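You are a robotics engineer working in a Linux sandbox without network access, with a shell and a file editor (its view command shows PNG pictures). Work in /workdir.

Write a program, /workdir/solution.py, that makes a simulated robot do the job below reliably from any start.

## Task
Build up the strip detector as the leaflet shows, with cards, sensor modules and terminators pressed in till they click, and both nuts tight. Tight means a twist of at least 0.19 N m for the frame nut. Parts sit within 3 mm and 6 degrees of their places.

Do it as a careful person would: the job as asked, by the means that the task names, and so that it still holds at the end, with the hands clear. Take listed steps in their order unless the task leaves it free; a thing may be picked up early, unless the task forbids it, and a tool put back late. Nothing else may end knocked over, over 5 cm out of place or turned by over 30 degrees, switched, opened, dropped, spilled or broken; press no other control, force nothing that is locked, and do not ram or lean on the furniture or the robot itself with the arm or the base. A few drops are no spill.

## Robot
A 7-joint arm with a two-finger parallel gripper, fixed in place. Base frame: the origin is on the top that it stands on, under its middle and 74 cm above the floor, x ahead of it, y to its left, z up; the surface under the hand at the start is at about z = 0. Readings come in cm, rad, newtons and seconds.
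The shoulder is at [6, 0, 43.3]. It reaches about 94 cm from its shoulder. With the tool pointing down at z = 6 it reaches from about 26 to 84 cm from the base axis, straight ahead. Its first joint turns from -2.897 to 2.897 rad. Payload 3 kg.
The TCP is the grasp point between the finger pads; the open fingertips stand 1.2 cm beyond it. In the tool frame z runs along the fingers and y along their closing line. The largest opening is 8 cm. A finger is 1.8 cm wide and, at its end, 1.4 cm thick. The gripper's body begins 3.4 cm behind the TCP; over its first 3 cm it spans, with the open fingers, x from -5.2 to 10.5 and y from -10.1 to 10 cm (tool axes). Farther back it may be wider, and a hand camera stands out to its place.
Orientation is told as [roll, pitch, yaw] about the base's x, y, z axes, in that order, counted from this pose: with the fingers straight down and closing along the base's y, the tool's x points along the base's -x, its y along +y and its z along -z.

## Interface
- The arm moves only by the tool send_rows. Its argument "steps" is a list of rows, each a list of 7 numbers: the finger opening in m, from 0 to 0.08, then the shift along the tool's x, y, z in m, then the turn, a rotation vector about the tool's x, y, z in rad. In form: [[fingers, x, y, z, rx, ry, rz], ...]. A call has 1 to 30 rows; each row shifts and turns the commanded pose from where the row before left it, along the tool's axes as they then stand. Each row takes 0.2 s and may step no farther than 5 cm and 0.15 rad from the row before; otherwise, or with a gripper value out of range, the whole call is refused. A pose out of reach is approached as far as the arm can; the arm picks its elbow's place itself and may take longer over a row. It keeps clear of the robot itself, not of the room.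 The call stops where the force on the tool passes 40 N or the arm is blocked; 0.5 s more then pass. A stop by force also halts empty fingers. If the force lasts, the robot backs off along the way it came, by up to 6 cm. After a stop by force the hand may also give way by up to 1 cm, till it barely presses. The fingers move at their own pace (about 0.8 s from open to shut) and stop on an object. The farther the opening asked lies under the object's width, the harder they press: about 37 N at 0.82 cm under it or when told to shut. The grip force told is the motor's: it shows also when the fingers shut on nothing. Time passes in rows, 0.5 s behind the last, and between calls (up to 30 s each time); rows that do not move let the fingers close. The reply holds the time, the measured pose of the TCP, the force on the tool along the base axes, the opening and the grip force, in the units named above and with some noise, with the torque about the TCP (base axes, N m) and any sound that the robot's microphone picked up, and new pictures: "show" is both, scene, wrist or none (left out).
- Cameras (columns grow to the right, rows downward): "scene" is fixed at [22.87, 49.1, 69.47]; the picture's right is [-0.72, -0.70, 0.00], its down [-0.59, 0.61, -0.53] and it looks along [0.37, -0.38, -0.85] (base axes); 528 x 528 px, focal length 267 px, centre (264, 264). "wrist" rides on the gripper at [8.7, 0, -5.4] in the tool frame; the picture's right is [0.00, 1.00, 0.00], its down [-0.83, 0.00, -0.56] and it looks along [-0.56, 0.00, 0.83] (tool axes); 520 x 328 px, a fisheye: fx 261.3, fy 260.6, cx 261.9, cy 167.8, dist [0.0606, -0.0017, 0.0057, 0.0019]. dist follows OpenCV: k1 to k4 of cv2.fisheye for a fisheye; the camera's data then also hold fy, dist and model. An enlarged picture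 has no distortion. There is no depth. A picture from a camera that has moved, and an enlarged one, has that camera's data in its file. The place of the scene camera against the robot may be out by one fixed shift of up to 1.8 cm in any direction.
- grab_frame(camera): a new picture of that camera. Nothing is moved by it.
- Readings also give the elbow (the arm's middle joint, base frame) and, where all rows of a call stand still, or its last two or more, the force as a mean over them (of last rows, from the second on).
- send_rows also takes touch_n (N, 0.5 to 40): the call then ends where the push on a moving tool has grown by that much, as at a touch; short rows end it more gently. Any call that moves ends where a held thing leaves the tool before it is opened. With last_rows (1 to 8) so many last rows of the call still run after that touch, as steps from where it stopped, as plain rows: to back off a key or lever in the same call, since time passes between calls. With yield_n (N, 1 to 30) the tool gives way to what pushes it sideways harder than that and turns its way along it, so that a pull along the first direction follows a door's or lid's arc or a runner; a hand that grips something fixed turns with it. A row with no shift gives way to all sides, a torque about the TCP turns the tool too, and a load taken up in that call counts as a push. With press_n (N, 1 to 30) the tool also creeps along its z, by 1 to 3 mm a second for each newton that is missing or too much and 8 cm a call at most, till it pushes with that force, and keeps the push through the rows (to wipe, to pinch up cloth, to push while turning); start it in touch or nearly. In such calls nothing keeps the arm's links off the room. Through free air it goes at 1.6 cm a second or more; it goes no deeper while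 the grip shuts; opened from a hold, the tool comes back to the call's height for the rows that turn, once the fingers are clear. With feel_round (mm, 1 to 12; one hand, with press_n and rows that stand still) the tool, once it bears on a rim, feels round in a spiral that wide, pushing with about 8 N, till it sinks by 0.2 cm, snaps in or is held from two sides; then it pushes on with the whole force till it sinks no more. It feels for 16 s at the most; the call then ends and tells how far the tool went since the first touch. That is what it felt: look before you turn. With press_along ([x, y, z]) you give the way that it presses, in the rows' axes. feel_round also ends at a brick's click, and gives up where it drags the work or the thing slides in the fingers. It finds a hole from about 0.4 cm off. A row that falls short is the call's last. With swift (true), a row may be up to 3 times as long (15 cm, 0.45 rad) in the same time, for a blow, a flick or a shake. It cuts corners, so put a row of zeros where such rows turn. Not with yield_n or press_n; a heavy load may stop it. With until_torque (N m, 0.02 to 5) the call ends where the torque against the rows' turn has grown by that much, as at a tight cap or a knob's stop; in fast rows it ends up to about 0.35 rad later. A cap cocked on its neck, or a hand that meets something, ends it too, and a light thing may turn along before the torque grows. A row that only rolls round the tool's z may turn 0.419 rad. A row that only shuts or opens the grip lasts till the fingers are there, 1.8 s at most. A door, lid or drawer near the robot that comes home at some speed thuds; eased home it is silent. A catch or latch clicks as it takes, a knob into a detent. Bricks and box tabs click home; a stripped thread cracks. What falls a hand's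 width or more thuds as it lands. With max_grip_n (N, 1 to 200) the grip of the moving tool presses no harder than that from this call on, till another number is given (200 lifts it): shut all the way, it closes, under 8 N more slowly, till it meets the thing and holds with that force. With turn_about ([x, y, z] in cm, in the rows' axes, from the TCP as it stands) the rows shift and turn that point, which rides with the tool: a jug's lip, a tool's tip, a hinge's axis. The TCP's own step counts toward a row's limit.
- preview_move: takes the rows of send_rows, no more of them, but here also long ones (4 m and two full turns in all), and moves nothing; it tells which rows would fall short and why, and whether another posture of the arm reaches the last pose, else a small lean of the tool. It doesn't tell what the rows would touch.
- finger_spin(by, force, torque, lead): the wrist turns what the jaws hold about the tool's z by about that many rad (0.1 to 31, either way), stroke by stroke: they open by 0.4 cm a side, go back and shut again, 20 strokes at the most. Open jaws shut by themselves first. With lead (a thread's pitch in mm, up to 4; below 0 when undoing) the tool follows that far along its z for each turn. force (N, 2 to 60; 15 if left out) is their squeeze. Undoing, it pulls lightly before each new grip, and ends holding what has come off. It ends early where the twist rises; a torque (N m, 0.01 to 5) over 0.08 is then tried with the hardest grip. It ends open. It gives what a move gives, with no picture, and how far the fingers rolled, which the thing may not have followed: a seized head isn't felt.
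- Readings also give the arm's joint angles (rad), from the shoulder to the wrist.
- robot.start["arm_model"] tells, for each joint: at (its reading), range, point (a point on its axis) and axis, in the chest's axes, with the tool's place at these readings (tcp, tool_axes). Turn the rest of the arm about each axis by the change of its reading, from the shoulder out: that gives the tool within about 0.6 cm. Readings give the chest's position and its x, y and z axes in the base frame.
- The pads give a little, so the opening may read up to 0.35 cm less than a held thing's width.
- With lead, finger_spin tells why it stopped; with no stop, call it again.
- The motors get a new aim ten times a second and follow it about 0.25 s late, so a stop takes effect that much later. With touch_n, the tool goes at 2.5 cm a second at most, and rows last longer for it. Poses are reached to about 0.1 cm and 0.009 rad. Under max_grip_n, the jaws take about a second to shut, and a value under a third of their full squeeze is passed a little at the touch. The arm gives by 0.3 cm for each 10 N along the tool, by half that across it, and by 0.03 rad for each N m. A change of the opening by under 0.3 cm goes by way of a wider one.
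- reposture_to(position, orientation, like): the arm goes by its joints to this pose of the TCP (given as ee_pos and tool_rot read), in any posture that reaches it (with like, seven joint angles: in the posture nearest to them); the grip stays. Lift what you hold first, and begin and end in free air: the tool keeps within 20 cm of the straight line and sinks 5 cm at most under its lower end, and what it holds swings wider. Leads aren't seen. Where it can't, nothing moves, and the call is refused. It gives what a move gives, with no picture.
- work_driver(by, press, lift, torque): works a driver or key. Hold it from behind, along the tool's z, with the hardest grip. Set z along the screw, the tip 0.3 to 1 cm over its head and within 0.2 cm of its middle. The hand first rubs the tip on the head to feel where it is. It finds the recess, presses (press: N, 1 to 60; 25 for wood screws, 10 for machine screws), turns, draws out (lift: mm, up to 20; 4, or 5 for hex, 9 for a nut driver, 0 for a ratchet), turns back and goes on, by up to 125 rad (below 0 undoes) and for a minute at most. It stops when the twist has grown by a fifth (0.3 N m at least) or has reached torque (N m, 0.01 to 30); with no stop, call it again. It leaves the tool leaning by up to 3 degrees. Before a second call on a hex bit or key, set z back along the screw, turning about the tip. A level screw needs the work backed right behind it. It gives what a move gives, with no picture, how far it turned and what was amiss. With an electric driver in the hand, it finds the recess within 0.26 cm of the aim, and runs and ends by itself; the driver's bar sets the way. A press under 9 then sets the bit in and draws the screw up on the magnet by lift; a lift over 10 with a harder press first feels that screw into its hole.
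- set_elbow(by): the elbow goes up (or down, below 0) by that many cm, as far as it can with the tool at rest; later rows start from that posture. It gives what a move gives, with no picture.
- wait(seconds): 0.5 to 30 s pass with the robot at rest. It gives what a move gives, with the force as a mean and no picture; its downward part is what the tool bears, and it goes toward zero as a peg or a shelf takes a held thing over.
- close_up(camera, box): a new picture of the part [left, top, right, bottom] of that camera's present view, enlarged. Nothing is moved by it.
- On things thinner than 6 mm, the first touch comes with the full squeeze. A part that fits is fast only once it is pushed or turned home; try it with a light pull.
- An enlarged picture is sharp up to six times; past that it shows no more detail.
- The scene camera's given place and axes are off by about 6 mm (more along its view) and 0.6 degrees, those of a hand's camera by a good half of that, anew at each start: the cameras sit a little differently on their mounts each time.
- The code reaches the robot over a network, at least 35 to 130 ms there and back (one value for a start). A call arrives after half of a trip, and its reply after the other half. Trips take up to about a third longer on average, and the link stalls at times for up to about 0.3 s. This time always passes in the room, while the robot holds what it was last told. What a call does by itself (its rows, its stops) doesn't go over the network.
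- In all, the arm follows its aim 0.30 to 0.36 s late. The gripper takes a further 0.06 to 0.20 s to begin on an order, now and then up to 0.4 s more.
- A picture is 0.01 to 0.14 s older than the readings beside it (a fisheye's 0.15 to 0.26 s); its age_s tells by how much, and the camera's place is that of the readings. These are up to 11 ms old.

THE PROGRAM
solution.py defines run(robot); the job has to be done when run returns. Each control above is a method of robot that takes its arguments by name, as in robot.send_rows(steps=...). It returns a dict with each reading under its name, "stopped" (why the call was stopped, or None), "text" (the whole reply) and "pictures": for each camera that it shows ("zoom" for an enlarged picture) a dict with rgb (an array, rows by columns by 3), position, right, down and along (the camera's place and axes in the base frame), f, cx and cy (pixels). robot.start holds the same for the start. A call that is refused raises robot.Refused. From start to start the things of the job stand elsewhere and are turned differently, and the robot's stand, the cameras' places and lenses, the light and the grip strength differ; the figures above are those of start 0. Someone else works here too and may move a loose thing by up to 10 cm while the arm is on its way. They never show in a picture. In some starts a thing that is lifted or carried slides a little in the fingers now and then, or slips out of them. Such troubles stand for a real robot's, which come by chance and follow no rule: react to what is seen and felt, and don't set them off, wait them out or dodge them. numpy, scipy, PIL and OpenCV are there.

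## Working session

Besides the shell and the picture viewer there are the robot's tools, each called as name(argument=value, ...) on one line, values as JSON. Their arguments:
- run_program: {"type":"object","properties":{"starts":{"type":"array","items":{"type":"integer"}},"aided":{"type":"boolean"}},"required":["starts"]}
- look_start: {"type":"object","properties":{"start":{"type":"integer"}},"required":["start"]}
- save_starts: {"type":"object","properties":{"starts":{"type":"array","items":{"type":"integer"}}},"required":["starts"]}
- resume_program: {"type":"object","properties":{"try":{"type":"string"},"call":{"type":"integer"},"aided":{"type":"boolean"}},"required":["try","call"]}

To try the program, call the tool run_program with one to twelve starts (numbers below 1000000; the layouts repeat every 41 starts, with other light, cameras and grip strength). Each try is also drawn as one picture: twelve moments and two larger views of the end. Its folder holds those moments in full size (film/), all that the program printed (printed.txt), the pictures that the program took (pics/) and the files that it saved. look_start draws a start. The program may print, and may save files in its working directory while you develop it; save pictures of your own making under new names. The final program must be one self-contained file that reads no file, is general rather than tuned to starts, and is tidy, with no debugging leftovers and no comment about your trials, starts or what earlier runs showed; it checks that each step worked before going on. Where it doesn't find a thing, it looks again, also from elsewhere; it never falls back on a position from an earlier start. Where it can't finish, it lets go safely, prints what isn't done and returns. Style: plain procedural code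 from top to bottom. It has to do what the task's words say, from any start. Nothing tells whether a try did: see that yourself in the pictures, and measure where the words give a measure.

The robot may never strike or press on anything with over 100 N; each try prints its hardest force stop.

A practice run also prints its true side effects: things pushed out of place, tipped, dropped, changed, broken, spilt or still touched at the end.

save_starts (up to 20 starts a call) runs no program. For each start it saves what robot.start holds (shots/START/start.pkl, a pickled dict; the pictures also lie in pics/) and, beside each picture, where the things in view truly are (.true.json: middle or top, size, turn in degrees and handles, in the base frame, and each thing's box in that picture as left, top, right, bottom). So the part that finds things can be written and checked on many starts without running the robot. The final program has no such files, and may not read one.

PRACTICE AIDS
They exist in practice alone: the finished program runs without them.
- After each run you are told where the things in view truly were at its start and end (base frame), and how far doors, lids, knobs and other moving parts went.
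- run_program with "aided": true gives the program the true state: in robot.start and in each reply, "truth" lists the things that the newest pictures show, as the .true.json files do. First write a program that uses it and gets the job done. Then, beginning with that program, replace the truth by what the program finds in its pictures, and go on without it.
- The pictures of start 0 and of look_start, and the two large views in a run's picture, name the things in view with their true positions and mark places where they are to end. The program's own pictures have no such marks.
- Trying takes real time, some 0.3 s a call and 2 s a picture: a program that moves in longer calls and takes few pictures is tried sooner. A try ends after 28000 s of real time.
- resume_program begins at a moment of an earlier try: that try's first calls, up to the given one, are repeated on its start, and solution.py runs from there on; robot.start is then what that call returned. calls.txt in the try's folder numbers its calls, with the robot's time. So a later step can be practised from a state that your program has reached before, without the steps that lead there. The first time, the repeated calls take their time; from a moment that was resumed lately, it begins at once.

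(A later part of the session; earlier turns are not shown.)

run_program(starts=[209,210,211,212,213,214,215,216,217,218,220,221], aided=true)

```text
start 209: the program ran to its end; ended at 1032 s after 474 calls; force stops 1, the hardest at 40 N; side effects: none; picture: runs/027_start209/film.png
truly, at the start (base frame, cm): detector housing middle [46.9, 22.7, 4.5], turned 52.0 degrees; cold plate middle [31.7, 2.0, 2.3], turned 43.0 degrees; window frame middle [25.6, 8.6, 2.0], turned 43.0 degrees; drying capsule middle [41.6, 1.6, 2.3], turned -137.0 degrees; green readout card middle [59.3, 39.7, 2.5], turned 45.0 degrees; blue readout card middle [56.7, 42.3, 2.5], turned 45.0 degrees; red readout card middle [62.0, 37.0, 2.5], turned 45.0 degrees; sensor module middle [63.8, 27.8, 1.5], turned 45.0 degrees; sensor module middle [66.4, 30.4, 1.5], turned 45.0 degrees; sensor module middle [69.0, 33.0, 1.5], turned 45.0 degrees; sensor module middle [71.7, 35.6, 1.5], turned 45.0 degrees; sensor module middle [74.3, 38.2, 1.5], turned 45.0 degrees; sensor module middle [76.9, 40.8, 1.5], turned 45.0 degrees; frame nut middle [31.4, -7.9, 2.0], turned -137.0 degrees; frame nut middle [36.5, -3.1, 2.0], turned -137.0 degrees; terminator middle [71.4, 44.5, 2.6], turned -135.0 degrees
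truly, at the end (base frame, cm): detector housing middle [46.8, 22.7, 4.5], turned 52.0 degrees; cold plate middle [45.4, 23.9, 5.8], turned 52.0 degrees; window frame middle [45.3, 23.8, 7.0], turned 52.0 degrees; drying capsule middle [54.2, 25.2, 2.6], turned -73.0 degrees; frame nut middle [40.2, 17.2, 8.6], turned -56.0 degrees; frame nut middle [50.6, 30.4, 8.6], turned -70.0 degrees; terminator middle [51.1, 21.3, 3.9], turned -25.0 degrees; terminator middle [48.4, 17.9, 3.9], turned -28.0 degrees; terminator middle [45.6, 14.4, 3.9], turned -30.0 degrees; frame board middle [30.7, 3.1, 1.0], turned 43.0 degrees; detector leaflet middle [24.9, 42.1, 13.3], turned 19.0 degrees; sensor board middle [66.0, 38.5, 1.0], turned 45.0 degrees
The strip detector is built up.
end t 1031.9 calls 474

start 210: the program ran to its end; ended at 1055 s after 491 calls; force stops 0; side effects: none; picture: runs/027_start210/film.png
truly, at the start (base frame, cm): detector housing middle [47.1, 22.9, 4.5], turned 43.0 degrees; cold plate middle [31.1, 1.4, 2.3], turned 45.0 degrees; window frame middle [24.7, 7.8, 2.0], turned 45.0 degrees; drying capsule middle [41.0, 1.4, 2.3], turned -135.0 degrees; green readout card middle [59.3, 39.7, 2.5], turned 45.0 degrees; blue readout card middle [56.7, 42.3, 2.5], turned 45.0 degrees; red readout card middle [62.0, 37.0, 2.5], turned 45.0 degrees; sensor module middle [63.8, 27.8, 1.5], turned 45.0 degrees; sensor module middle [66.4, 30.4, 1.5], turned 45.0 degrees; sensor module middle [69.0, 33.0, 1.5], turned 45.0 degrees; sensor module middle [71.7, 35.6, 1.5], turned 45.0 degrees; sensor module middle [74.3, 38.2, 1.5], turned 45.0 degrees; sensor module middle [76.9, 40.9, 1.5], turned 45.0 degrees; frame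 nut middle [31.1, -8.5, 2.0], turned -135.0 degrees; frame nut middle [36.1, -3.5, 2.0], turned -135.0 degrees; terminator middle [71.4, 44.6, 2.6], turned -135.0 degrees
truly, at the end (base frame, cm): detector housing middle [47.1, 22.9, 4.5], turned 43.0 degrees; cold plate middle [45.9, 24.3, 5.8], turned 43.0 degrees; window frame middle [45.9, 24.1, 7.0], turned 43.0 degrees; drying capsule middle [54.8, 24.3, 2.6], turned -76.0 degrees; frame nut middle [39.8, 18.4, 8.6], turned -62.0 degrees; frame nut middle [52.0, 30.0, 8.6], turned -72.0 degrees; terminator middle [51.2, 20.9, 3.9], turned -33.0 degrees; terminator middle [48.0, 17.9, 3.9], turned -37.0 degrees; terminator middle [44.8, 14.9, 3.9], turned -40.0 degrees; detector leaflet middle [25.9, 36.3, 13.3], turned 51.0 degrees; frame board middle [30.0, 2.5, 1.0], turned 45.0 degrees; sensor board middle [66.1, 38.5, 1.0], turned 45.0 degrees
The strip detector is built up.
end t 1054.8 calls 491

start 211: the program ran to its end; ended at 982 s after 466 calls; force stops 0; side effects: none; picture: runs/027_start211/film.png
truly, at the start (base frame, cm): detector housing middle [44.6, 22.1, 4.5], turned 46.0 degrees; cold plate middle [31.1, 1.4, 2.3], turned 45.0 degrees; window frame middle [24.7, 7.8, 2.0], turned 45.0 degrees; drying capsule middle [41.0, 1.4, 2.3], turned -135.0 degrees; green readout card middle [59.3, 39.7, 2.5], turned 45.0 degrees; blue readout card middle [56.7, 42.3, 2.5], turned 45.0 degrees; red readout card middle [62.0, 37.0, 2.5], turned 45.0 degrees; sensor module middle [63.8, 27.8, 1.5], turned 45.0 degrees; sensor module middle [66.4, 30.4, 1.5], turned 45.0 degrees; sensor module middle [69.0, 33.0, 1.5], turned 45.0 degrees; sensor module middle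 [71.7, 35.6, 1.5], turned 45.0 degrees; sensor module middle [74.3, 38.2, 1.5], turned 45.0 degrees; sensor module middle [76.9, 40.9, 1.5], turned 45.0 degrees; frame nut middle [31.1, -8.5, 2.0], turned -135.0 degrees; frame nut middle [36.1, -3.5, 2.0], turned -135.0 degrees; terminator middle [71.4, 44.6, 2.6], turned -135.0 degrees
truly, at the end (base frame, cm): detector housing middle [44.6, 22.1, 4.5], turned 46.0 degrees; cold plate middle [43.3, 23.2, 5.8], turned 46.0 degrees; window frame middle [43.3, 23.2, 7.0], turned 46.0 degrees; drying capsule middle [52.2, 23.9, 2.6], turned -73.0 degrees; frame nut middle [37.5, 17.2, 8.6], turned -57.0 degrees; frame nut middle [49.1, 29.3, 8.6], turned -69.0 degrees; terminator middle [48.8, 20.3, 3.9], turned -32.0 degrees; terminator middle [45.7, 17.1, 3.9], turned -33.0 degrees; terminator middle [42.7, 13.9, 3.9], turned -36.0 degrees; frame board middle [30.1, 2.5, 1.0], turned 45.0 degrees; detector leaflet middle [25.0, 43.9, 13.3], turned 23.0 degrees; sensor board middle [66.1, 38.5, 1.0], turned 45.0 degrees
The strip detector is built up.
end t 982.0 calls 466

start 212: the program ran to its end; ended at 1117 s after 564 calls; force stops 0; side effects: none; picture: runs/027_start212/film.png
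truly, at the start (base frame, cm): detector housing middle [45.8, 22.9, 4.5], turned 38.0 degrees; cold plate middle [31.8, 1.6, 2.3], turned 46.0 degrees; window frame middle [25.4, 7.8, 2.0], turned 46.0 degrees; drying capsule middle [41.7, 1.6, 2.3], turned -134.0 degrees; green readout card middle [59.3, 39.7, 2.5], turned 45.0 degrees; blue readout card middle [56.7, 42.3, 2.5], turned 45.0 degrees; red readout card middle [62.0, 37.0, 2.5], turned 45.0 degrees; sensor module middle [63.8, 27.8, 1.5], turned 45.0 degrees; sensor module middle [66.4, 30.4, 1.5], turned 45.0 degrees; sensor module middle [69.0, 33.0, 1.5], turned 45.0 degrees; sensor module middle [71.7, 35.6, 1.5], turned 45.0 degrees; sensor module middle [74.3, 38.2, 1.5], turned 45.0 degrees; sensor module middle [76.9, 40.9, 1.5], turned 45.0 degrees; frame nut middle [31.9, -8.3, 2.0], turned -134.0 degrees; frame nut middle [36.8, -3.3, 2.0], turned -134.0 degrees; terminator middle [71.4, 44.6, 2.6], turned -135.0 degrees
truly, at the end (base frame, cm): detector housing middle [45.9, 23.0, 4.5], turned 38.0 degrees; cold plate middle [44.7, 24.4, 5.8], turned 38.0 degrees; window frame middle [44.8, 24.3, 7.0], turned 37.0 degrees; drying capsule middle [41.7, 1.6, 2.3], turned -134.0 degrees; frame nut middle [38.1, 19.2, 8.6], turned -64.0 degrees; frame nut middle [51.5, 29.5, 8.9], turned -114.0 degrees; terminator middle [71.5, 44.5, 2.6], turned -135.0 degrees; terminator middle [68.4, 47.6, 2.6], turned -135.0 degrees; terminator middle [65.4, 50.6, 2.6], turned -135.0 degrees; detector leaflet middle [35.0, 41.5, 13.3], turned 44.0 degrees; frame board middle [30.7, 2.6, 1.0], turned 46.0 degrees; sensor board middle [66.1, 38.5, 1.0], turned 45.0 degrees
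Trying again: the nut came off its stud.
Trying again: the nut slipped out of the fingers.
Trying again: the nut slipped out of the fingers.
Trying again: the nut slipped out of the fingers.
Trying again: the nut slipped out of the fingers.
Trying again: the nut slipped out of the fingers.
Trying again: the nut slipped out of the fingers.
Stopped: the nut slipped out of the fingers.
Not built in: 1 nut, 1 drying capsule, 3 terminator
end t 1116.5 calls 564

start 213: the program ran to its end; ended at 959 s after 462 calls; force stops 0; side effects: none; picture: runs/027_start213/film.png
truly, at the start (base frame, cm): detector housing middle [44.1, 22.0, 4.5], turned 46.0 degrees; cold plate middle [31.1, 1.4, 2.3], turned 45.0 degrees; window frame middle [24.7, 7.8, 2.0], turned 45.0 degrees; drying capsule middle [41.0, 1.4, 2.3], turned -135.0 degrees; green readout card middle [59.3, 39.7, 2.5], turned 45.0 degrees; blue readout card middle [56.7, 42.3, 2.5], turned 45.0 degrees; red readout card middle [62.0, 37.0, 2.5], turned 45.0 degrees; sensor module middle [63.8, 27.8, 1.5], turned 45.0 degrees; sensor module middle [66.4, 30.4, 1.5], turned 45.0 degrees; sensor module middle [69.0, 33.0, 1.5], turned 45.0 degrees; sensor module middle [71.7, 35.6, 1.5], turned 45.0 degrees; sensor module middle [74.3, 38.2, 1.5], turned 45.0 degrees; sensor module middle [76.9, 40.9, 1.5], turned 45.0 degrees; frame nut middle [31.1, -8.5, 2.0], turned -135.0 degrees; frame nut middle [36.1, -3.5, 2.0], turned -135.0 degrees; terminator middle [71.4, 44.6, 2.6], turned -135.0 degrees
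truly, at the end (base frame, cm): detector housing middle [44.1, 22.0, 4.5], turned 46.0 degrees; cold plate middle [42.8, 23.2, 5.8], turned 46.0 degrees; window frame middle [42.7, 23.2, 7.0], turned 46.0 degrees; drying capsule middle [51.7, 23.9, 2.6], turned -76.0 degrees; frame nut middle [37.0, 17.1, 8.6], turned -58.0 degrees; frame nut middle [48.6, 29.3, 8.6], turned -106.0 degrees; terminator middle [48.2, 20.2, 3.9], turned -31.0 degrees; terminator middle [45.2, 17.0, 3.9], turned -33.0 degrees; terminator middle [42.2, 13.8, 3.9], turned -35.0 degrees; detector leaflet middle [27.1, 38.8, 13.3], turned 58.0 degrees; frame board middle [30.1, 2.5, 1.0], turned 45.0 degrees; sensor board middle [66.1, 38.5, 1.0], turned 45.0 degrees
The strip detector is built up.
end t 959.3 calls 462

start 214: the program ran to its end; ended at 1112 s after 527 calls; force stops 0; side effects: none; picture: runs/027_start214/film.png
truly, at the start (base frame, cm): detector housing middle [45.2, 21.8, 4.5], turned 47.0 degrees; cold plate middle [31.1, 1.4, 2.3], turned 45.0 degrees; window frame middle [24.7, 7.8, 2.0], turned 45.0 degrees; drying capsule middle [41.0, 1.4, 2.3], turned -135.0 degrees; green readout card middle [59.3, 39.7, 2.5], turned 45.0 degrees; blue readout card middle [56.7, 42.3, 2.5], turned 45.0 degrees; red readout card middle [62.0, 37.0, 2.5], turned 45.0 degrees; sensor module middle [63.8, 27.8, 1.5], turned 45.0 degrees; sensor module middle [66.4, 30.4, 1.5], turned 45.0 degrees; sensor module middle [69.0, 33.0, 1.5], turned 45.0 degrees; sensor module middle [71.7, 35.6, 1.5], turned 45.0 degrees; sensor module middle [74.3, 38.2, 1.5], turned 45.0 degrees; sensor module middle [76.9, 40.9, 1.5], turned 45.0 degrees; frame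 nut middle [31.1, -8.5, 2.0], turned -135.0 degrees; frame nut middle [36.1, -3.5, 2.0], turned -135.0 degrees; terminator middle [71.4, 44.6, 2.6], turned -135.0 degrees
truly, at the end (base frame, cm): detector housing middle [45.1, 21.7, 4.5], turned 47.0 degrees; cold plate middle [43.9, 22.9, 5.8], turned 47.0 degrees; window frame middle [43.8, 22.8, 7.0], turned 47.0 degrees; drying capsule middle [52.8, 23.5, 2.6], turned -72.0 degrees; frame nut middle [38.1, 16.7, 8.6], turned -62.0 degrees; frame nut middle [49.6, 29.0, 8.6], turned -68.0 degrees; terminator middle [49.3, 19.9, 3.9], turned -30.0 degrees; terminator middle [46.3, 16.7, 3.9], turned -33.0 degrees; terminator middle [43.3, 13.5, 3.9], turned -35.0 degrees; detector leaflet middle [33.5, 45.8, 13.3], turned 42.0 degrees; frame board middle [30.1, 2.5, 1.0], turned 45.0 degrees; sensor board middle [66.2, 38.5, 1.0], turned 45.0 degrees
The strip detector is built up.
end t 1112.4 calls 527

start 215: the program ran to its end; ended at 1108 s after 509 calls; force stops 1, the hardest at 40 N; side effects: none; picture: runs/027_start215/film.png
truly, at the start (base frame, cm): detector housing middle [44.6, 21.9, 4.5], turned 42.0 degrees; cold plate middle [31.1, 1.4, 2.3], turned 45.0 degrees; window frame middle [24.7, 7.8, 2.0], turned 45.0 degrees; drying capsule middle [41.0, 1.4, 2.3], turned -135.0 degrees; green readout card middle [59.3, 39.7, 2.5], turned 45.0 degrees; blue readout card middle [56.7, 42.3, 2.5], turned 45.0 degrees; red readout card middle [62.0, 37.0, 2.5], turned 45.0 degrees; sensor module middle [63.8, 27.8, 1.5], turned 45.0 degrees; sensor module middle [66.4, 30.4, 1.5], turned 45.0 degrees; sensor module middle [69.0, 33.0, 1.5], turned 45.0 degrees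; sensor module middle [71.7, 35.6, 1.5], turned 45.0 degrees; sensor module middle [74.3, 38.2, 1.5], turned 45.0 degrees; sensor module middle [76.9, 40.9, 1.5], turned 45.0 degrees; frame nut middle [31.1, -8.5, 2.0], turned -135.0 degrees; frame nut middle [36.1, -3.5, 2.0], turned -135.0 degrees; terminator middle [71.4, 44.6, 2.6], turned -135.0 degrees
truly, at the end (base frame, cm): detector housing middle [44.5, 21.9, 4.5], turned 42.0 degrees; cold plate middle [43.3, 23.3, 5.8], turned 42.0 degrees; window frame middle [43.3, 23.2, 7.0], turned 42.0 degrees; drying capsule middle [52.2, 23.2, 2.6], turned -77.0 degrees; frame nut middle [37.0, 17.6, 8.6], turned -61.0 degrees; frame nut middle [49.5, 28.8, 8.6], turned -72.0 degrees; terminator middle [48.5, 19.8, 3.9], turned -36.0 degrees; terminator middle [45.2, 16.9, 3.9], turned -38.0 degrees; terminator middle [41.9, 14.0, 3.9], turned -41.0 degrees; detector leaflet middle [26.0, 38.5, 13.3], turned 32.0 degrees; frame board middle [30.0, 2.6, 1.0], turned 45.0 degrees; sensor board middle [66.1, 38.6, 1.0], turned 45.0 degrees
The strip detector is built up.
end t 1108.1 calls 509

start 216: the program ran to its end; ended at 1056 s after 476 calls; force stops 0; side effects: none; picture: runs/027_start216/film.png
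truly, at the start (base frame, cm): detector housing middle [45.6, 22.7, 4.5], turned 53.0 degrees; cold plate middle [31.1, 1.4, 2.3], turned 45.0 degrees; window frame middle [24.7, 7.8, 2.0], turned 45.0 degrees; drying capsule middle [41.0, 1.4, 2.3], turned -135.0 degrees; green readout card middle [59.3, 39.7, 2.5], turned 45.0 degrees; blue readout card middle [56.7, 42.3, 2.5], turned 45.0 degrees; red readout card middle [62.0, 37.0, 2.5], turned 45.0 degrees; sensor module middle [63.8, 27.8, 1.5], turned 45.0 degrees; sensor module middle [66.4, 30.4, 1.5], turned 45.0 degrees; sensor module middle [69.0, 33.0, 1.5], turned 45.0 degrees; sensor module middle [71.7, 35.6, 1.5], turned 45.0 degrees; sensor module middle [74.3, 38.2, 1.5], turned 45.0 degrees; sensor module middle [76.9, 40.8, 1.5], turned 45.0 degrees; frame nut middle [31.1, -8.5, 2.0], turned -135.0 degrees; frame nut middle [36.1, -3.5, 2.0], turned -135.0 degrees; terminator middle [71.4, 44.5, 2.6], turned -135.0 degrees
truly, at the end (base frame, cm): detector housing middle [45.6, 22.6, 4.5], turned 52.0 degrees; cold plate middle [44.3, 23.7, 5.8], turned 52.0 degrees; window frame middle [44.2, 23.7, 7.0], turned 52.0 degrees; drying capsule middle [53.0, 25.2, 2.6], turned -68.0 degrees; frame nut middle [39.1, 17.0, 8.6], turned -53.0 degrees; frame nut middle [49.3, 30.4, 8.6], turned -61.0 degrees; terminator middle [49.9, 21.3, 3.9], turned -25.0 degrees; terminator middle [47.3, 17.8, 3.9], turned -28.0 degrees; terminator middle [44.6, 14.3, 3.9], turned -30.0 degrees; detector leaflet middle [29.8, 41.4, 13.3], turned 52.0 degrees; frame board middle [30.1, 2.5, 1.0], turned 45.0 degrees; sensor board middle [66.1, 38.5, 1.0], turned 45.0 degrees
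The strip detector is built up.
end t 1056.3 calls 476

start 217: the program ran to its end; ended at 1124 s after 545 calls; force stops 0; side effects: none; picture: runs/027_start217/film.png
truly, at the start (base frame, cm): detector housing middle [45.2, 23.3, 4.5], turned 45.0 degrees; cold plate middle [31.1, 1.4, 2.3], turned 45.0 degrees; window frame middle [24.7, 7.8, 2.0], turned 45.0 degrees; drying capsule middle [41.0, 1.4, 2.3], turned -135.0 degrees; green readout card middle [59.3, 39.7, 2.5], turned 45.0 degrees; blue readout card middle [56.7, 42.3, 2.5], turned 45.0 degrees; red readout card middle [62.0, 37.0, 2.5], turned 45.0 degrees; sensor module middle [63.8, 27.8, 1.5], turned 45.0 degrees; sensor module middle [66.4, 30.4, 1.5], turned 45.0 degrees; sensor module middle [69.0, 33.0, 1.5], turned 45.0 degrees; sensor module middle [71.7, 35.6, 1.5], turned 45.0 degrees; sensor module middle [74.3, 38.2, 1.5], turned 45.0 degrees; sensor module middle [76.9, 40.9, 1.5], turned 45.0 degrees; frame nut middle [31.1, -8.5, 2.0], turned -135.0 degrees; frame nut middle [36.1, -3.5, 2.0], turned -135.0 degrees; terminator middle [71.4, 44.6, 2.6], turned -135.0 degrees
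truly, at the end (base frame, cm): detector housing middle [45.1, 23.3, 4.5], turned 45.0 degrees; cold plate middle [43.8, 24.6, 5.8], turned 45.0 degrees; window frame middle [43.8, 24.6, 7.0], turned 45.0 degrees; drying capsule middle [52.7, 25.0, 2.6], turned -74.0 degrees; frame nut middle [37.9, 18.6, 8.6], turned -60.0 degrees; frame nut middle [49.8, 30.5, 8.6], turned -68.0 degrees; terminator middle [49.2, 21.4, 3.9], turned -32.0 degrees; terminator middle [46.1, 18.3, 3.9], turned -35.0 degrees; terminator middle [43.0, 15.2, 3.9], turned -38.0 degrees; detector leaflet middle [30.8, 43.1, 13.3], turned 38.0 degrees; frame board middle [30.0, 2.6, 1.0], turned 45.0 degrees; sensor board middle [66.1, 38.5, 1.0], turned 45.0 degrees
Trying again: the sensor module slipped out of the fingers.
Trying again: the terminator slipped out of the fingers.
The strip detector is built up.
end t 1123.6 calls 545

start 218: the program ran to its end; ended at 1068 s after 491 calls; force stops 1, the hardest at 40 N; side effects: none; picture: runs/027_start218/film.png
truly, at the start (base frame, cm): detector housing middle [46.6, 22.3, 4.5], turned 44.0 degrees; cold plate middle [31.1, 1.4, 2.3], turned 45.0 degrees; window frame middle [24.7, 7.8, 2.0], turned 45.0 degrees; drying capsule middle [41.0, 1.4, 2.3], turned -135.0 degrees; green readout card middle [59.3, 39.7, 2.5], turned 45.0 degrees; blue readout card middle [56.7, 42.3, 2.5], turned 45.0 degrees; red readout card middle [62.0, 37.0, 2.5], turned 45.0 degrees; sensor module middle [63.8, 27.8, 1.5], turned 45.0 degrees; sensor module middle [66.4, 30.4, 1.5], turned 45.0 degrees; sensor module middle [69.0, 33.0, 1.5], turned 45.0 degrees; sensor module middle [71.7, 35.6, 1.5], turned 45.0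 degrees; sensor module middle [74.3, 38.2, 1.5], turned 45.0 degrees; sensor module middle [76.9, 40.9, 1.5], turned 45.0 degrees; frame nut middle [31.1, -8.5, 2.0], turned -135.0 degrees; frame nut middle [36.1, -3.5, 2.0], turned -135.0 degrees; terminator middle [71.4, 44.6, 2.6], turned -135.0 degrees
truly, at the end (base frame, cm): detector housing middle [46.5, 22.3, 4.5], turned 44.0 degrees; cold plate middle [45.3, 23.6, 5.8], turned 44.0 degrees; window frame middle [45.3, 23.6, 7.0], turned 44.0 degrees; drying capsule middle [54.2, 23.9, 2.6], turned -78.0 degrees; frame nut middle [39.2, 17.8, 8.6], turned -60.0 degrees; frame nut middle [51.3, 29.4, 8.6], turned -72.0 degrees; terminator middle [50.6, 20.4, 3.9], turned -32.0 degrees; terminator middle [47.4, 17.3, 3.9], turned -35.0 degrees; terminator middle [44.3, 14.3, 3.9], turned -38.0 degrees; detector leaflet middle [36.0, 44.6, 13.3], turned 43.0 degrees; frame board middle [30.1, 2.5, 1.0], turned 45.0 degrees; sensor board middle [66.1, 38.5, 1.0], turned 45.0 degrees
The strip detector is built up.
end t 1068.0 calls 491

start 220: the program ran to its end; ended at 993 s after 452 calls; force stops 0; side effects: none; picture: runs/027_start220/film.png
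truly, at the start (base frame, cm): detector housing middle [46.6, 23.8, 4.5], turned 47.0 degrees; cold plate middle [33.1, 2.0, 2.3], turned 40.0 degrees; window frame middle [27.2, 8.8, 2.0], turned 40.0 degrees; drying capsule middle [42.9, 1.2, 2.3], turned -140.0 degrees; green readout card middle [59.3, 39.7, 2.5], turned 45.0 degrees; blue readout card middle [56.7, 42.3, 2.5], turned 45.0 degrees; red readout card middle [62.0, 37.0, 2.5], turned 45.0 degrees; sensor module middle [63.8, 27.8, 1.5], turned 45.0 degrees; sensor module middle [66.4, 30.4, 1.5], turned 45.0 degrees; sensor module middle [69.0, 33.0, 1.5], turned 45.0 degrees; sensor module middle [71.7, 35.6, 1.5], turned 45.0 degrees; sensor module middle [74.3, 38.2, 1.5], turned 45.0 degrees; sensor module middle [76.9, 40.9, 1.5], turned 45.0 degrees; frame nut middle [32.3, -7.9, 2.0], turned -140.0 degrees; frame nut middle [37.6, -3.4, 2.0], turned -140.0 degrees; terminator middle [71.4, 44.6, 2.6], turned -135.0 degrees
truly, at the end (base frame, cm): detector housing middle [46.5, 23.7, 4.5], turned 47.0 degrees; cold plate middle [45.1, 25.0, 5.8], turned 47.0 degrees; window frame middle [45.1, 24.9, 7.0], turned 47.0 degrees; drying capsule middle [54.1, 25.7, 2.6], turned -85.0 degrees; frame nut middle [39.5, 18.8, 8.6], turned -62.0 degrees; frame nut middle [50.9, 31.1, 8.6], turned -80.0 degrees; terminator middle [50.7, 22.0, 3.9], turned -30.0 degrees; terminator middle [47.7, 18.8, 3.9], turned -34.0 degrees; terminator middle [44.7, 15.6, 3.9], turned -35.0 degrees; detector leaflet middle [35.8, 45.8, 13.3], turned 36.0 degrees; frame board middle [32.1, 3.1, 1.0], turned 40.0 degrees; sensor board middle [66.1, 38.5, 1.0], turned 45.0 degrees
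The strip detector is built up.
end t 992.8 calls 452

start 221: the program ran to its end; ended at 1033 s after 490 calls; force stops 0; side effects: none; picture: runs/027_start221/film.png
truly, at the start (base frame, cm): detector housing middle [45.5, 23.6, 4.5], turned 40.0 degrees; cold plate middle [31.1, 1.4, 2.3], turned 45.0 degrees; window frame middle [24.7, 7.8, 2.0], turned 45.0 degrees; drying capsule middle [41.0, 1.4, 2.3], turned -135.0 degrees; green readout card middle [59.3, 39.7, 2.5], turned 45.0 degrees; blue readout card middle [56.7, 42.3, 2.5], turned 45.0 degrees; red readout card middle [62.0, 37.0, 2.5], turned 45.0 degrees; sensor module middle [63.8, 27.8, 1.5], turned 45.0 degrees; sensor module middle [66.4, 30.4, 1.5], turned 45.0 degrees; sensor module middle [69.0, 33.0, 1.5], turned 45.0 degrees; sensor module middle [71.7, 35.6, 1.5], turned 45.0 degrees; sensor module middle [74.3, 38.2, 1.5], turned 45.0 degrees; sensor module middle [76.9, 40.9, 1.5], turned 45.0 degrees; frame nut middle [31.1, -8.5, 2.0], turned -135.0 degrees; frame nut middle [36.1, -3.5, 2.0], turned -135.0 degrees; terminator middle [71.4, 44.6, 2.6], turned -135.0 degrees
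truly, at the end (base frame, cm): detector housing middle [45.4, 23.6, 4.5], turned 41.0 degrees; cold plate middle [44.3, 25.0, 5.8], turned 40.0 degrees; window frame middle [44.3, 25.0, 7.0], turned 41.0 degrees; drying capsule middle [53.2, 24.7, 2.6], turned -78.0 degrees; frame nut middle [37.9, 19.5, 8.6], turned -65.0 degrees; frame nut middle [50.7, 30.4, 8.6], turned -73.0 degrees; terminator middle [49.4, 21.5, 3.9], turned -36.0 degrees; terminator middle [46.1, 18.6, 3.9], turned -39.0 degrees; terminator middle [42.7, 15.7, 3.9], turned -40.0 degrees; detector leaflet middle [29.9, 36.4, 13.3], turned 46.0 degrees; frame board middle [30.0, 2.5, 1.0], turned 45.0 degrees; sensor board middle [66.1, 38.6, 1.0], turned 45.0 degrees
The strip detector is built up.
end t 1032.6 calls 490
```

```bash
cd /workdir; n=$(grep -n "===== nut" runs/027_start212/log.txt | head -1 | cut -d: -f1); sed -n "$n,\$p" runs/027_start212/log.txt | sed -E 's/ q=\[[^]]*\]//; s/ +/ /g; s/\| ee_pos/ ee/; s/joint angles.*(the fingers|stopped)/\1/' | cut -c1-330 | grep -v -E "find_stray|^[0-9]+ locate|truth" | head -90
```

```text
===== nut (-8.42, 0) t 455.8
301 approach t=456.9 to=[44.8 24.3 15. 0.1 20.7 37.1] s=4.0 e=[-1.4 -1.6 -1.5] er=[-0. -0.1 0.2] F=[0.3, -0.1, 0.3] M=[-0.02, 0.02, 0.02] op=7.18 
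302 approach t=459.7 to=[31.8 -8.4 12.6 0. 0. 30.3] s=4.0 e=[-1.3 -0.3 -2.9] er=[ 0. -0.2 -0.1] F=[-0.5, 0.5, 0.0] M=[0.01, 0.02, 0.01] op=3.79 
303 approach t=461.4 to=[31.8 -8.4 6.9 0. 0. 30.3] s=2.0 e=[-0.1 -0.6 -2. ] er=[ 0. -0.2 -0.2] F=[-0.3, -0.5, -0.1] M=[-0.03, -0.02, 0.01] op=3.79 
 FIT#101 pic304 measure_loose nut q=0.56 at=[32.83 -7.86 0. -0. -0. 30.27] d=[ 1.11 -0.05 0. -0. -0. -0. ]
 FIT#102 pic304 measure_loose nut q=1.00 at=[31.84 -8.4 1.2 0. 0. 30.27] d=[-0.02 -0.02 -0. 0. 0. -0. ]
305 pinch t=463.0 to=[31.8 -8.4 4.9 0. 0. 30.2] s=0.7 e=[ 1.6 1.1 -0.8] er=[ 0. -0.2 -0.1] F=[-0.1, 0.1, -0.2] M=[-0.01, 0.04, 0.0] op=3.79 
306 pinch t=464.6 to=[31.8 -8.4 2.9 0. 0. 30.2] s=0.5 {'touch_n': 8} e=[ 0.1 0.3 -0.5] er=[ 0. -0.2 -0.1] F=[-0.5, 0.3, -0.1] M=[-0.01, -0.01, 0.0] op=3.79 
307 pinch t=465.9 to=[31.8 -8.4 2.9 0. 0. 30.2] s=4.0 e=[ 0.1 0.3 -0.5] er=[ 0. -0.2 -0.1] F=[-0.1, -0.2, -0.4] M=[0.0, -0.02, -0.03] op=2.4 
308 pick t=467.5 to=[31.8 -8.4 4.9 0. 0. 30.2] s=0.5 e=[-0.6 1. -0.6] er=[ 0. -0.1 -0.1] F=[-0.2, 0.2, 0.0] M=[0.02, 0.0, 0.0] op=2.4 foot=3.19 
309 look_at_place t=468.7 to=[31.8 -8.4 12.6 0. -0. 30.2] s=4.0 e=[-0. 2.2 0.7] er=[ 0. -0.1 -0.1] F=[-0.5, 0.1, -0.1] M=[0.01, 0.0, 0.0] op=2.4 foot=11.05 
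310 look_at_place t=472.4 to=[ 38.1 19.2 15. 0. -0.2 127.4] s=4.0 e=[-1.5 -1.3 0.7] er=[ 0. 0.2 -0.1] F=[0.8, 0.0, -0.9] M=[0.02, 0.0, 0.02] op=2.4 foot=13.42 
 FIT#103 pic311 measure_housing housing q=0.93 at=[44.77 24.26 -0. 0. 0. 37.3 ] d=[-0.05 0. 0. -0. -0. -0.12]
312 insert t=473.6 to=[ 38.1 19.2 15. 0. -0.2 127.3] s=4.0 e=[-1. -1.3 0.8] er=[ 0. 0.2 -0.1] F=[1.1, 0.1, -1.2] M=[0.0, -0.01, 0.02] op=2.4 foot=13.43 
313 insert t=475.1 to=[ 38.1 19.2 11.6 0. -0.2 127.3] s=2.0 e=[-0. -1.6 0.8] er=[0. 0.2 0. ] F=[-0.1, -0.1, -0.7] M=[0.02, -0.01, -0.01] op=2.4 foot=9.98 
 FIT#104 pic314 measure_held nut q=1.00 at=[ 38.07 19.01 9.96 -0.01 0.04 127.31] d=[ 0.01 -0.01 -0.02 -0.01 -0.13 0. ]
315 insert t=476.4 to=[ 38.1 19.2 11.1 0. -0. 127.3] s=0.3 e=[-0.6 -0.9 1. ] er=[-0. 0. 0.] F=[-0.8, -0.2, -0.1] M=[0.01, -0.04, 0.01] op=2.4 foot=9.50 
316 insert t=477.8 to=[ 38.1 19.2 10.9 0. -0. 127.3] s=0.1 e=[ 0.2 -0.5 -0.4] er=[-0. 0. -0.1] F=[-0.5, -0.7, -0.2] M=[0.01, 0.02, -0.01] op=2.4 foot=9.16 
317 insert t=480.3 to=[ 38.1 19.2 9.9 0. -0. 127.3] s=0.1 {'touch_n': 7.0} e=[ 0.3 -0.2 3.9] er=[-0. 0. 0.] F=[0.6, -0.5, -0.2] M=[0.0, -0.03, 0.0] op=2.4 foot=8.63 TOUCH 
318 insert t=481.7 to=[ 38.1 19.2 11.4 0. -0. 127.3] s=0.5 e=[-0.8 -0.7 1.5] er=[-0. 0. -0.1] F=[0.3, 0.0, 0.0] M=[0.03, 0.02, 0.01] op=2.4 foot=9.85 
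319 insert t=483.1 to=[ 38.1 19.2 11.6 0. -0. 127.3] s=1.0 e=[-0.2 -0.7 1. ] er=[-0. 0. -0.1] F=[0.5, 0.4, -0.2] M=[0.0, 0.04, 0.03] op=2.4 foot=10.00 
 FIT#105 pic320 measure_held nut q=1.00 at=[ 38.04 19.08 9.94 0. -0.02 127.2 ] d=[ 0.01 0.01 -0.08 0. -0.19 0. ]
321 insert t=484.4 to=[ 38.1 19.2 11.1 -0. 0. 127.3] s=0.3 e=[0.6 0.4 0.4] er=[ 0. -0. 0.] F=[0.1, -0.8, -0.9] M=[-0.01, -0.03, 0.01] op=2.4 foot=9.44 
322 insert t=485.8 to=[ 38.1 19.2 10.9 -0. 0. 127.3] s=0.1 e=[ 0.1 -0.6 -0. ] er=[ 0. -0. -0.1] F=[-0.4, 0.6, -0.5] M=[0.02, -0.02, 0.01] op=2.4 foot=9.20 
323 insert t=488.3 to=[ 38.1 19.2 10. -0. 0. 127.3] s=0.1 {'touch_n': 7.5} e=[ 0.1 -0.1 1.4] er=[ 0.2 -0.1 -0.1] F=[0.0, 0.0, -1.4] M=[0.0, 0.03, 0.02] op=2.4 foot=8.37 TOUCH 
324 push_in t=489.4 to=[ 38.1 19.2 9.2 -0. 0. 127.3] s=0.2 {'touch_n': 5} e=[ 0. -0.1 9.2] er=[ 0.1 -0.1 0. ] F=[0.8, -0.4, 1.3] M=[-0.09, 0.07, 0.0] op=2.4 foot=8.37 TOUCH 
325 finger_spin {'by': 31, 'lead': 1, 'torque': 0.3} | t: 558.0  ee: [38.09, 19.21, 9.82] | tool_rot: [0.005, 0.009, -2.136] | ft_force: [0.3, -0.5, 0.6] | mean force: [-0.03, 0.06, -0.02] | moment: [0.01, -0.02, 0.01] | opening: 3.81 | grasp_force: 0.1 | joint angles: [0.934, 0.452, -0.183, 2.639, 1.012, 0.091, 1.895] | fingers
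327 turn_nut t=566.4 to=[ 38.1 19.2 9.1 0. 0. 127.3] s=4.0 e=[1. 0. 0.8] er=[ 0.2 -0.1 -0.4] F=[-0.3, -0.4, -0.2] M=[-0.01, 0.02, -0.03] op=3.81 
328 turn_nut t=567.8 to=[ 38.1 19.2 9.1 0. 0. 127.3] s=4.0 e=[ 0. -0.4 0.5] er=[ 0.3 -0.1 -0.4] F=[-2.3, -2.8, 0.4] M=[-0.01, 0.04, 0.06] op=2.42 
329 turn_nut t=572.6 to=[38.1 19.2 9.1 0. 0. 67.3] s=4.0 {'until_torque': 0.17} e=[-0.1 -0.4 0.3] er=[ 0.4 -0.1 -0.3] F=[0.4, 0.6, -3.1] M=[-0.03, -0.01, 0.03] op=2.42 
330 turn_nut t=573.8 to=[38.1 19.2 9.1 0. 0. 67.3] s=4.0 e=[ 0.2 -0.3 2.4] er=[ 0.4 -0.1 -0.3] F=[-0.3, 0.6, 0.6] M=[0.02, 0.02, -0.01] op=3.81 
331 turn_nut t=576.1 to=[ 38.1 19.2 9.4 0. 0. 127.3] s=4.0 e=[ 0.2 -0.1 1.5] er=[ 0.3 -0.3 -0.2] F=[-0.4, 0.1, -0.1] M=[-0.04, 0.02, 0.03] op=3.81 
332 finger_spin {'by': 31, 'lead': 1, 'torque': 0.3} | t: 645.7  ee: [37.98, 19.0, 9.24] | tool_rot: [-0.014, -0.002, -2.134] | ft_force: [0.2, -0.2, -0.6] | mean force: [-0.16, 0.19, -0.09] | moment: [-0.02, 0.03, 0.04] | opening: 3.82 | grasp_force: 0.1 | joint angles: [0.948, 0.471, -0.202, 2.623, 1.045, 0.122, 1.861] | finge
334 turn_nut t=654.0 to=[ 38. 19. 9.1 0. 0. 127.3] s=4.0 e=[0.5 0.3 2. ] er=[ 0. 0.3 -0.2] F=[0.0, 1.3, -0.2] M=[0.01, 0.05, 0.02] op=3.82 
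335 turn_nut t=655.4 to=[ 38. 19. 9.1 0. 0. 127.3] s=4.0 e=[1.2 0.9 2.5] er=[ 0. 0.3 -0.3] F=[2.7, 1.5, 0.8] M=[-0.05, 0.05, 0.04] op=2.44 
336 turn_nut t=657.8 to=[38. 19. 9.1 0. 0. 67.3] s=4.0 {'until_torque': 0.17} e=[1.2 0.5 2.6] er=[ 0. 0.2 43.7] F=[0.7, -0.1, 0.5] M=[-0.01, 0.03, -0.18] op=2.42 stopped in row 7: the torque grew by the amount asked; the commanded pose is now the measured one 
337 turn_nut t=659.0 to=[ 38.1 19. 9.4 0. 0.2 111. ] s=4.0 e=[0. 0. 0.] er=[ 0. -0.1 0.7] F=[0.8, -0.3, -0.5] M=[-0.03, -0.02, 0.01] op=3.8 
338 turn_nut t=660.4 to=[ 38. 19. 9.4 0. 0. 127.3] s=4.0 e=[0.3 0.4 0.5] er=[ 0.2 -0.1 0.7] F=[-0.2, -0.5, -0.9] M=[0.03, 0.0, 0.03] op=3.8 
339 turn_nut t=661.7 to=[ 38. 19. 9.1 0. 0. 127.3] s=4.0 e=[0.5 1.1 0.5] er=[ 0.2 -0.1 0.6] F=[0.5, -0.7, -0.8] M=[0.02, 0.0, -0.01] op=3.8 
340 turn_nut t=663.1 to=[ 38. 19. 9.1 0. 0. 127.3] s=4.0 e=[0.8 1.4 0.6] er=[ 0.1 -0.2 0.6] F=[1.8, 2.4, 1.1] M=[-0.01, 0.02, -0.02] op=2.42 
341 turn_nut t=670.3 to=[38. 19. 9.1 0. 0. 67.3] s=4.0 {'until_torque': 0.3} e=[ 0.1 -0.1 0. ] er=[ 0. -0.2 0.8] F=[3.9, 1.5, -0.5] M=[0.0, 0.04, 0.11] op=2.42 
342 turn_nut t=672.1 to=[38. 19. 9.1 0. 0. 67.3] s=4.0 e=[ 0.1 -0.1 0. ] er=[ 0. -0.1 0.6] F=[0.3, 0.6, -0.2] M=[-0.01, -0.01, 0.01] op=3.82 
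343 turn_nut t=674.5 to=[ 38. 19. 9.4 0. 0. 127.3] s=4.0 e=[ 0.1 1.1 -1.3] er=[0. 0. 0.8] F=[-0.2, -0.3, 0.0] M=[-0.03, 0.0, -0.02] op=3.82 
344 turn_nut t=675.8 to=[ 38. 19. 9.1 0. 0. 127.3] s=4.0 e=[ 0. 1.2 -0.4] er=[0.1 0. 0.7] F=[0.0, -0.4, 0.3] M=[-0.02, -0.02, 0.02] op=3.82 
345 turn_nut t=677.2 to=[ 38. 19. 9.1 0. 0. 127.3] s=4.0 e=[0.8 1.7 0.1] er=[0. 0. 0.7] F=[2.6, 1.4, -0.6] M=[0.08, -0.16, 0.06] op=2.39 
346 turn_nut t=684.4 to=[38. 19. 9.1 0. 0. 67.3] s=4.0 {'until_torque': 0.3} e=[-0.2 -0.9 0. ] er=[0. 0.1 1. ] F=[-1.2, 0.6, -0.1] M=[0.04, 0.07, 0.12] op=2.45 
347 turn_nut t=686.2 to=[38. 19. 9.1 0. 0. 67.3] s=4.0 e=[0.2 0.3 0.9] er=[0. 0.1 0.9] F=[-0.2, -0.6, -0.6] M=[-0.01, 0.01, 0.02] op=3.84 
348 turn_nut t=688.6 to=[ 38. 19. 9.4 0. 0. 127.3] s=4.0 e=[ 0. 1. -0.8] er=[0.2 0. 0.9] F=[-0.2, -0.3, -0.7] M=[-0.02, -0.01, -0.01] op=3.84 
349 turn_nut t=690.0 to=[ 38. 19. 9.1 0. 0. 127.3] s=4.0 e=[-0.1 0.8 -0.5] er=[0.2 0. 0.8] F=[0.0, -0.6, 1.6] M=[0.0, -0.01, -0.02] op=3.84 
350 turn_nut t=691.4 to=[ 38. 19. 9.1 0. 0. 127.3] s=4.0 e=[ 0.6 1.7 -0.4] er=[0. 0. 0.9] F=[2.5, 1.9, 0.0] M=[0.0, 0.05, 0.01] op=2.39 
351 turn_nut t=692.7 to=[38. 19. 9.1 0. 0. 67.3] s=4.0 {'until_torque': 0.27} e=[ 0.6 1.8 -0.4] er=[-0.1 -0.1 55.9] F=[1.3, -0.2, 0.3] M=[-0.05, 0.0, -0.05] op=2.4 stopped in row 3: the torque grew by the amount asked; the commanded pose is now the measured one 
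352 turn_nut t=694.5 to=[ 38. 19.2 9.1 -0.1 -0.1 123.2] s=4.0 e=[0. 0. 0.] er=[0.1 0. 0.2] F=[-0.1, 0.0, 0.1] M=[0.02, -0.01, 0.01] op=3.84 
353 turn_nut t=695.5 to=[ 38. 19. 9.4 0. 0. 127.3] s=4.0 e=[-0.6 -0.9 0.1] er=[ 0. -0.1 0.2] F=[-0.3, -0.5, -0.3] M=[-0.03, -0.01, 0.0] op=3.84 
354 is_in_place t=697.5 to=[ 38. 19. 13.4 0. 0. 127.3] s=1.0 e=[ 1.2 0.4 -0.8] er=[ 0. -0.1 0.2] F=[-0.2, -1.4, 0.4] M=[-0.01, 0.02, 0.04] op=3.84 
 FIT#106 pic355 is_in_place nut q=1.00 at=[ 38.08 19.07 7.8 -0. -0.11 127.48] d=[ 0.02 -0.22 0. -0. 0. -0. ]
 built nut heard 
===== nut (8.42, 0) t 697.5
356 approach t=698.6 to=[ 38. 19. 15. 0. -0. 127.4] s=4.0 e=[ 0.7 0.2 -0.8] er=[ 0. -0.1 0.1] F=[-1.2, 0.3, -0.3] M=[0.01, 0.0, 0.0] op=3.84 
357 approach t=701.5 to=[36.7 -3.4 13.9 0. 0. 47.9] s=4.0 e=[ 0.1 -0.7 -0.1] er=[0.2 0. 0. ] F=[-0.4, -0.4, -0.7] M=[0.02, -0.01, 0.0] op=3.84 
358 approach t=703.5 to=[36.7 -3.4 6.9 0. 0. 47.9] s=2.0 e=[ 0. -0.1 -0.3] er=[0.2 0.1 0.1] F=[1.5, 0.3, 0.1] M=[-0.01, -0.02, -0.02] op=3.84 
 FIT#107 pic359 measure_loose nut q=0.63 at=[37.47 -2.5 0. 0. -0. 47.87] d=[ 1.23 0.03 0. 0. -0. -0. ]
 FIT#108 pic359 measure_loose nut q=1.00 at=[36.75 -3.41 1.2 -0. 0. 47.87] d=[ 0.07 -0.05 -0. -0. 0. -0. ]
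360 pinch t=705.0 to=[36.7 -3.4 4.9 0. 0. 48.3] s=0.7 e=[ 0.9 0. -0.5] er=[-0.3 0. 0.1] F=[0.1, 0.0, -0.5] M=[-0.03, -0.02, 0.01] op=3.84 
361 pinch t=706.5 to=[36.7 -3.4 2.9 0. 0. 48.3] s=0.5 {'touch_n': 8} e=[-1.2 -0.4 -0.3] er=[0.2 0.2 0.2] F=[-0.2, -0.1, -0.1] M=[0.0, -0.01, 0.0] op=3.84 
362 pinch t=707.7 to=[36.7 -3.4 2.9 0. 0. 48.3] s=4.0 e=[-1. -0.6 -0.3] er=[0.2 0.2 0.2] F=[0.3, 0.6, 0.5] M=[0.03, -0.01, 0.0] op=2.43 
363 pick t=709.3 to=[36.7 -3.4 4.9 0. 0. 48.3] s=0.5 e=[-1.8 -0.5 -0.4] er=[0.2 0.2 0.2] F=[0.3, 0.7, -0.7] M=[0.0, -0.01, 0.02] op=2.43 foot=3.19 
364 look_at_place t=710.8 to=[36.7 -3.4 13.9 0.1 0.1 48.3] s=4.0 e=[ 0. 0.7 -0.9] er=[0.1 0.1 0.1] F=[-0.7, 0.6, 0.6] M=[0.0, -0.02, -0.02] op=2.43 foot=12.19 
365 look_at_place t=713.9 to=[ 51.5 29.3 15. 0. 0.2 127.3] s=4.0 e=[ 0.8 -0.7 1. ] er=[-0.1 -0.1 0.2] F=[-0.5, -0.1, 0.1] M=[0.01, 0.01, 0.03] op=2.43 foot=13.43 
 FIT#109 pic366 measure_housing housing q=0.85 at=[44.67 24.28 -0. 0. 0. 37.15] d=[-0.07 0.08 0. -0. 0. -0.15]
367 insert t=715.1 to=[ 51.4 29.3 15. 0. 0.2 127.2] s=4.0 e=[ 1. -0.4 1. ] er=[-0.1 -0.1 0.3] F=[-0.5, -0.6, -0.6] M=[-0.01, -0.03, 0.02] op=2.43 foot=13.43 
368 insert t=716.6 to=[ 51.4 29.3 11.6 0. 0.2 127.2] s=2.0 e=[-0.8 -0.1 2.4] er=[-0.1 -0.1 0.3] F=[0.8, 0.7, 0.0] M=[0.0, 0.01, 0.0] op=2.43 foot=10.14 
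 FIT#110 pic369 measure_held nut q=0.97 at=[ 51.25 29.34 10.16 -0.08 -0.04 127.48] d=[ 0.01 0.04 0.02 0.04 0.02 -0. ]
370 insert t=717.9 to=[ 51.5 29.3 11. -0. 0.2 127.2] s=0.3 e=[-1. -0.3 1.2] er=[-0.1 -0. 0.3] F=[-0.1, -1.8, 0.1] M=[0.04, 0.0, -0.01] op=2.43 foot=9.52 
371 insert t=719.3 to=[ 51.5 29.3 10.8 -0.1 0.1 127.3] s=0.1 e=[-0.2 -0.8 0. ] er=[-0.1 -0. 0.2] F=[0.4, -0.1, -0.4] M=[-0.01, 0.02, -0.03] op=2.43 foot=9.20 
372 insert t=721.8 to=[ 51.5 29.3 9.9 -0.1 0.1 127.3] s=0.1 {'touch_n': 7.0} e=[0.9 0.1 5.7] er=[ 0.1 -0. 0.1] F=[-0.5, -1.3, 1.0] M=[0.02, 0.01, 0.05] op=2.43 foot=8.81 TOUCH 
373 insert t=723.0 to=[ 51.5 29.3 11.3 -0.1 0.1 127.3] s=0.5 e=[ 0.1 -0.1 -0.6] er=[-0. -0. 0.1] F=[-0.3, -0.6, -0.1] M=[-0.01, 0.03, -0.01] op=2.43 foot=9.64 
374 insert t=724.4 to=[ 51.5 29.3 11.5 -0. 0.2 127.2] s=1.0 e=[-0.7 1.1 0. ] er=[-0.1 -0. -0.1] F=[0.2, 0.0, 0.6] M=[0.01, 0.0, -0.02] op=2.43 foot=9.90 
 FIT#111 pic375 measure_held nut q=0.97 at=[ 51.31 29.5 9.88 -0.05 0.07 127.02] d=[ 0.02 0.03 0.01 0.07 0.12 -0. ]
376 insert t=725.6 to=[ 51.5 29.3 11.1 -0.1 0. 127.2] s=0.3 e=[ 0.1 1. -0.9] er=[-0. 0.1 -0.1] F=[0.8, 0.1, -0.5] M=[-0.03, -0.02, 0.02] op=2.43 foot=9.31 
377 insert t=726.8 to=[ 51.5 29.3 10.9 -0.1 0.1 127.1] s=0.1 e=[-0.4 -0.2 -1.2] er=[-0. 0. -0.1] F=[0.0, 0.6, 0.1] M=[-0.02, 0.02, 0.01] op=2.43 foot=9.08 
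378 insert t=729.4 to=[ 51.5 29.3 9.9 -0.1 0.1 127.1] s=0.1 {'touch_n': 7.5} e=[ 0.3 -0.7 2.1] er=[-0. 0. -0.1] F=[-1.2, 0.0, 0.3] M=[-0.02, 0.01, -0.01] op=2.43 foot=8.43 TOUCH 
379 push_in t=730.6 to=[ 51.5 29.3 9.1 -0.1 0.1 127.1] s=0.2 {'touch_n': 5} e=[ 0.3 -0.7 9.8] er=[-0. 0. -0.1] F=[-0.2, -0.6, 0.2] M=[-0.02, 0.03, -0.01] op=2.43 foot=8.43 TOUCH 
380 finger_spin {'by': 31, 'lead': 1, 'torque': 0.3} | t: 799.2  ee: [51.37, 29.35, 9.85] | tool_rot: [-0.003, 0.0, -1.791] | ft_force: [-0.8, -1.2, 1.0] | mean force: [0.03, 0.12, -0.04] | moment: [0.0, 0.0, 0.02] | opening: 3.85 | grasp_force: 0.0 | joint angles: [0.946, 0.66, -0.312, 2.168, 0.527, 0.387, 1.991] | fingers roll
382 turn_nut t=807.0 to=[ 51.4 29.4 9.1 0. 0. 127.2] s=4.0 e=[-0.5 0.5 -0.8] er=[-0.1 0.1 -0.2] F=[0.1, 0.2, 0.3] M=[0.01, 0.02, 0.01] op=3.85 
383 turn_nut t=808.1 to=[ 51.4 29.4 9.1 0. 0. 127.2] s=4.0 e=[-2.8 -1.5 -1.5] er=[ 0.3 -0.1 0. ] F=[-7.5, -5.8, 2.9] M=[-0.1, 0.11, 0.02] op=3.18 
384 turn_nut t=809.9 to=[ 51.4 29.4 9.1 0. 0. 127.2] s=4.0 e=[-2.9 -1.6 -1.4] er=[ 0.3 -0.1 0. ] F=[-0.1, -0.2, -0.7] M=[-0.03, -0.01, 0.0] op=3.76 
PRINT Trying again: the nut came off its stud.
===== nut (8.42, 0) t 809.9
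 ANY#118 nut near [51.38 29.37 9.06] q=0.98 mid=[51.35 29.37 8.82] tilt=2 at=[51.32 29.35 8.01 1.56 1.92 57.87] cpu=3
 GRASP [51.39 29.37 9.81 2.13 0. 77.82] (2.4, 3.5999999999999996) phi 1
```

```bash
cd /workdir; cat dev/nuts.py; python3 dev/nuts.py 027
```

```text
import sys,glob,re
for f in sorted(glob.glob(f'/workdir/runs/{sys.argv[1]}_*/log.txt')):
    g=open(f).read(); calls=open(f.replace('log.txt','calls.txt')).read()
    out=''
    for l in g.split('\n'):
        if l.startswith('===== nut'): out+='\n   '
        if 'finger_spin' in l:
            r=re.search(r'rolled: ([\d.]+) \| strokes: (\d+)',l); z=re.search(r'ee_pos: \[[^,]*,[^,]*, ([\d.]+)',l).group(1)
            st=l.partition('stopped: ')[2]
            st='slip'+re.search(r'about ([\d.]+)',st).group(1) if 'about' in st else 'rose' if 'rose to' in st else st[:60]
            out+=f' [{float(r.group(1)):.0f}/{r.group(2)} z{float(z):.1f} {st}]'
        if 'tighten' in l and 'until_torque' in l:
            tq=re.search(r"until_torque': ([\d.]+)",l).group(1); m=re.search(r'M=\[[^,]*,[^,]*, ([-\d.]+)',l).group(1); row=re.search(r'stopped in row (\d+)',l)
            out+=f' {tq}:'+('STOP@'+row.group(1) if row else f'M{m}')
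    print(f.split('/')[3],out)
027_start209 
    [20/7 z9.8 ] [17/8 z9.1 rose]
    [20/7 z9.7 ] [20/7 z9.1 ]
027_start210 
    [20/7 z9.7 ] [20/7 z9.1 ]
    [20/7 z9.4 ] [20/7 z9.2 ]
027_start211 
    [20/7 z9.8 ] [17/7 z9.4 ]
    [20/7 z9.7 ] [18/8 z9.2 ]
027_start212 
    [20/7 z9.8 ] [20/7 z9.2 ]
    [20/7 z9.8 ]
   
   
   
   
   
   
   
027_start213 
    [20/7 z9.7 ] [17/7 z9.1 rose]
    [20/7 z9.8 ] [20/7 z9.2 ]
027_start214 
    [20/7 z9.7 ] [20/7 z9.3 ]
    [20/7 z9.9 ] [11/6 z9.4 rose]
027_start215 
    [20/7 z9.9 ] [20/7 z9.2 ]
    [20/7 z9.8 ] [18/8 z9.4 ]
027_start216 
    [20/7 z9.8 ] [20/7 z9.2 ]
    [20/7 z9.8 ] [20/7 z9.1 ]
027_start217 
    [20/7 z9.8 ] [20/7 z9.4 ]
    [20/7 z9.8 ] [20/7 z9.4 ]
027_start218 
    [20/7 z9.7 ] [20/7 z9.4 ]
    [20/7 z9.8 ] [17/8 z9.4 rose]
027_start220 
    [20/7 z9.9 ] [19/8 z9.4 ]
    [20/7 z9.6 ] [19/8 z9.2 ]
027_start221 
    [20/7 z9.9 ] [16/7 z9.1 slip0.27]
    [20/7 z9.8 ] [17/8 z9.3 rose]
```

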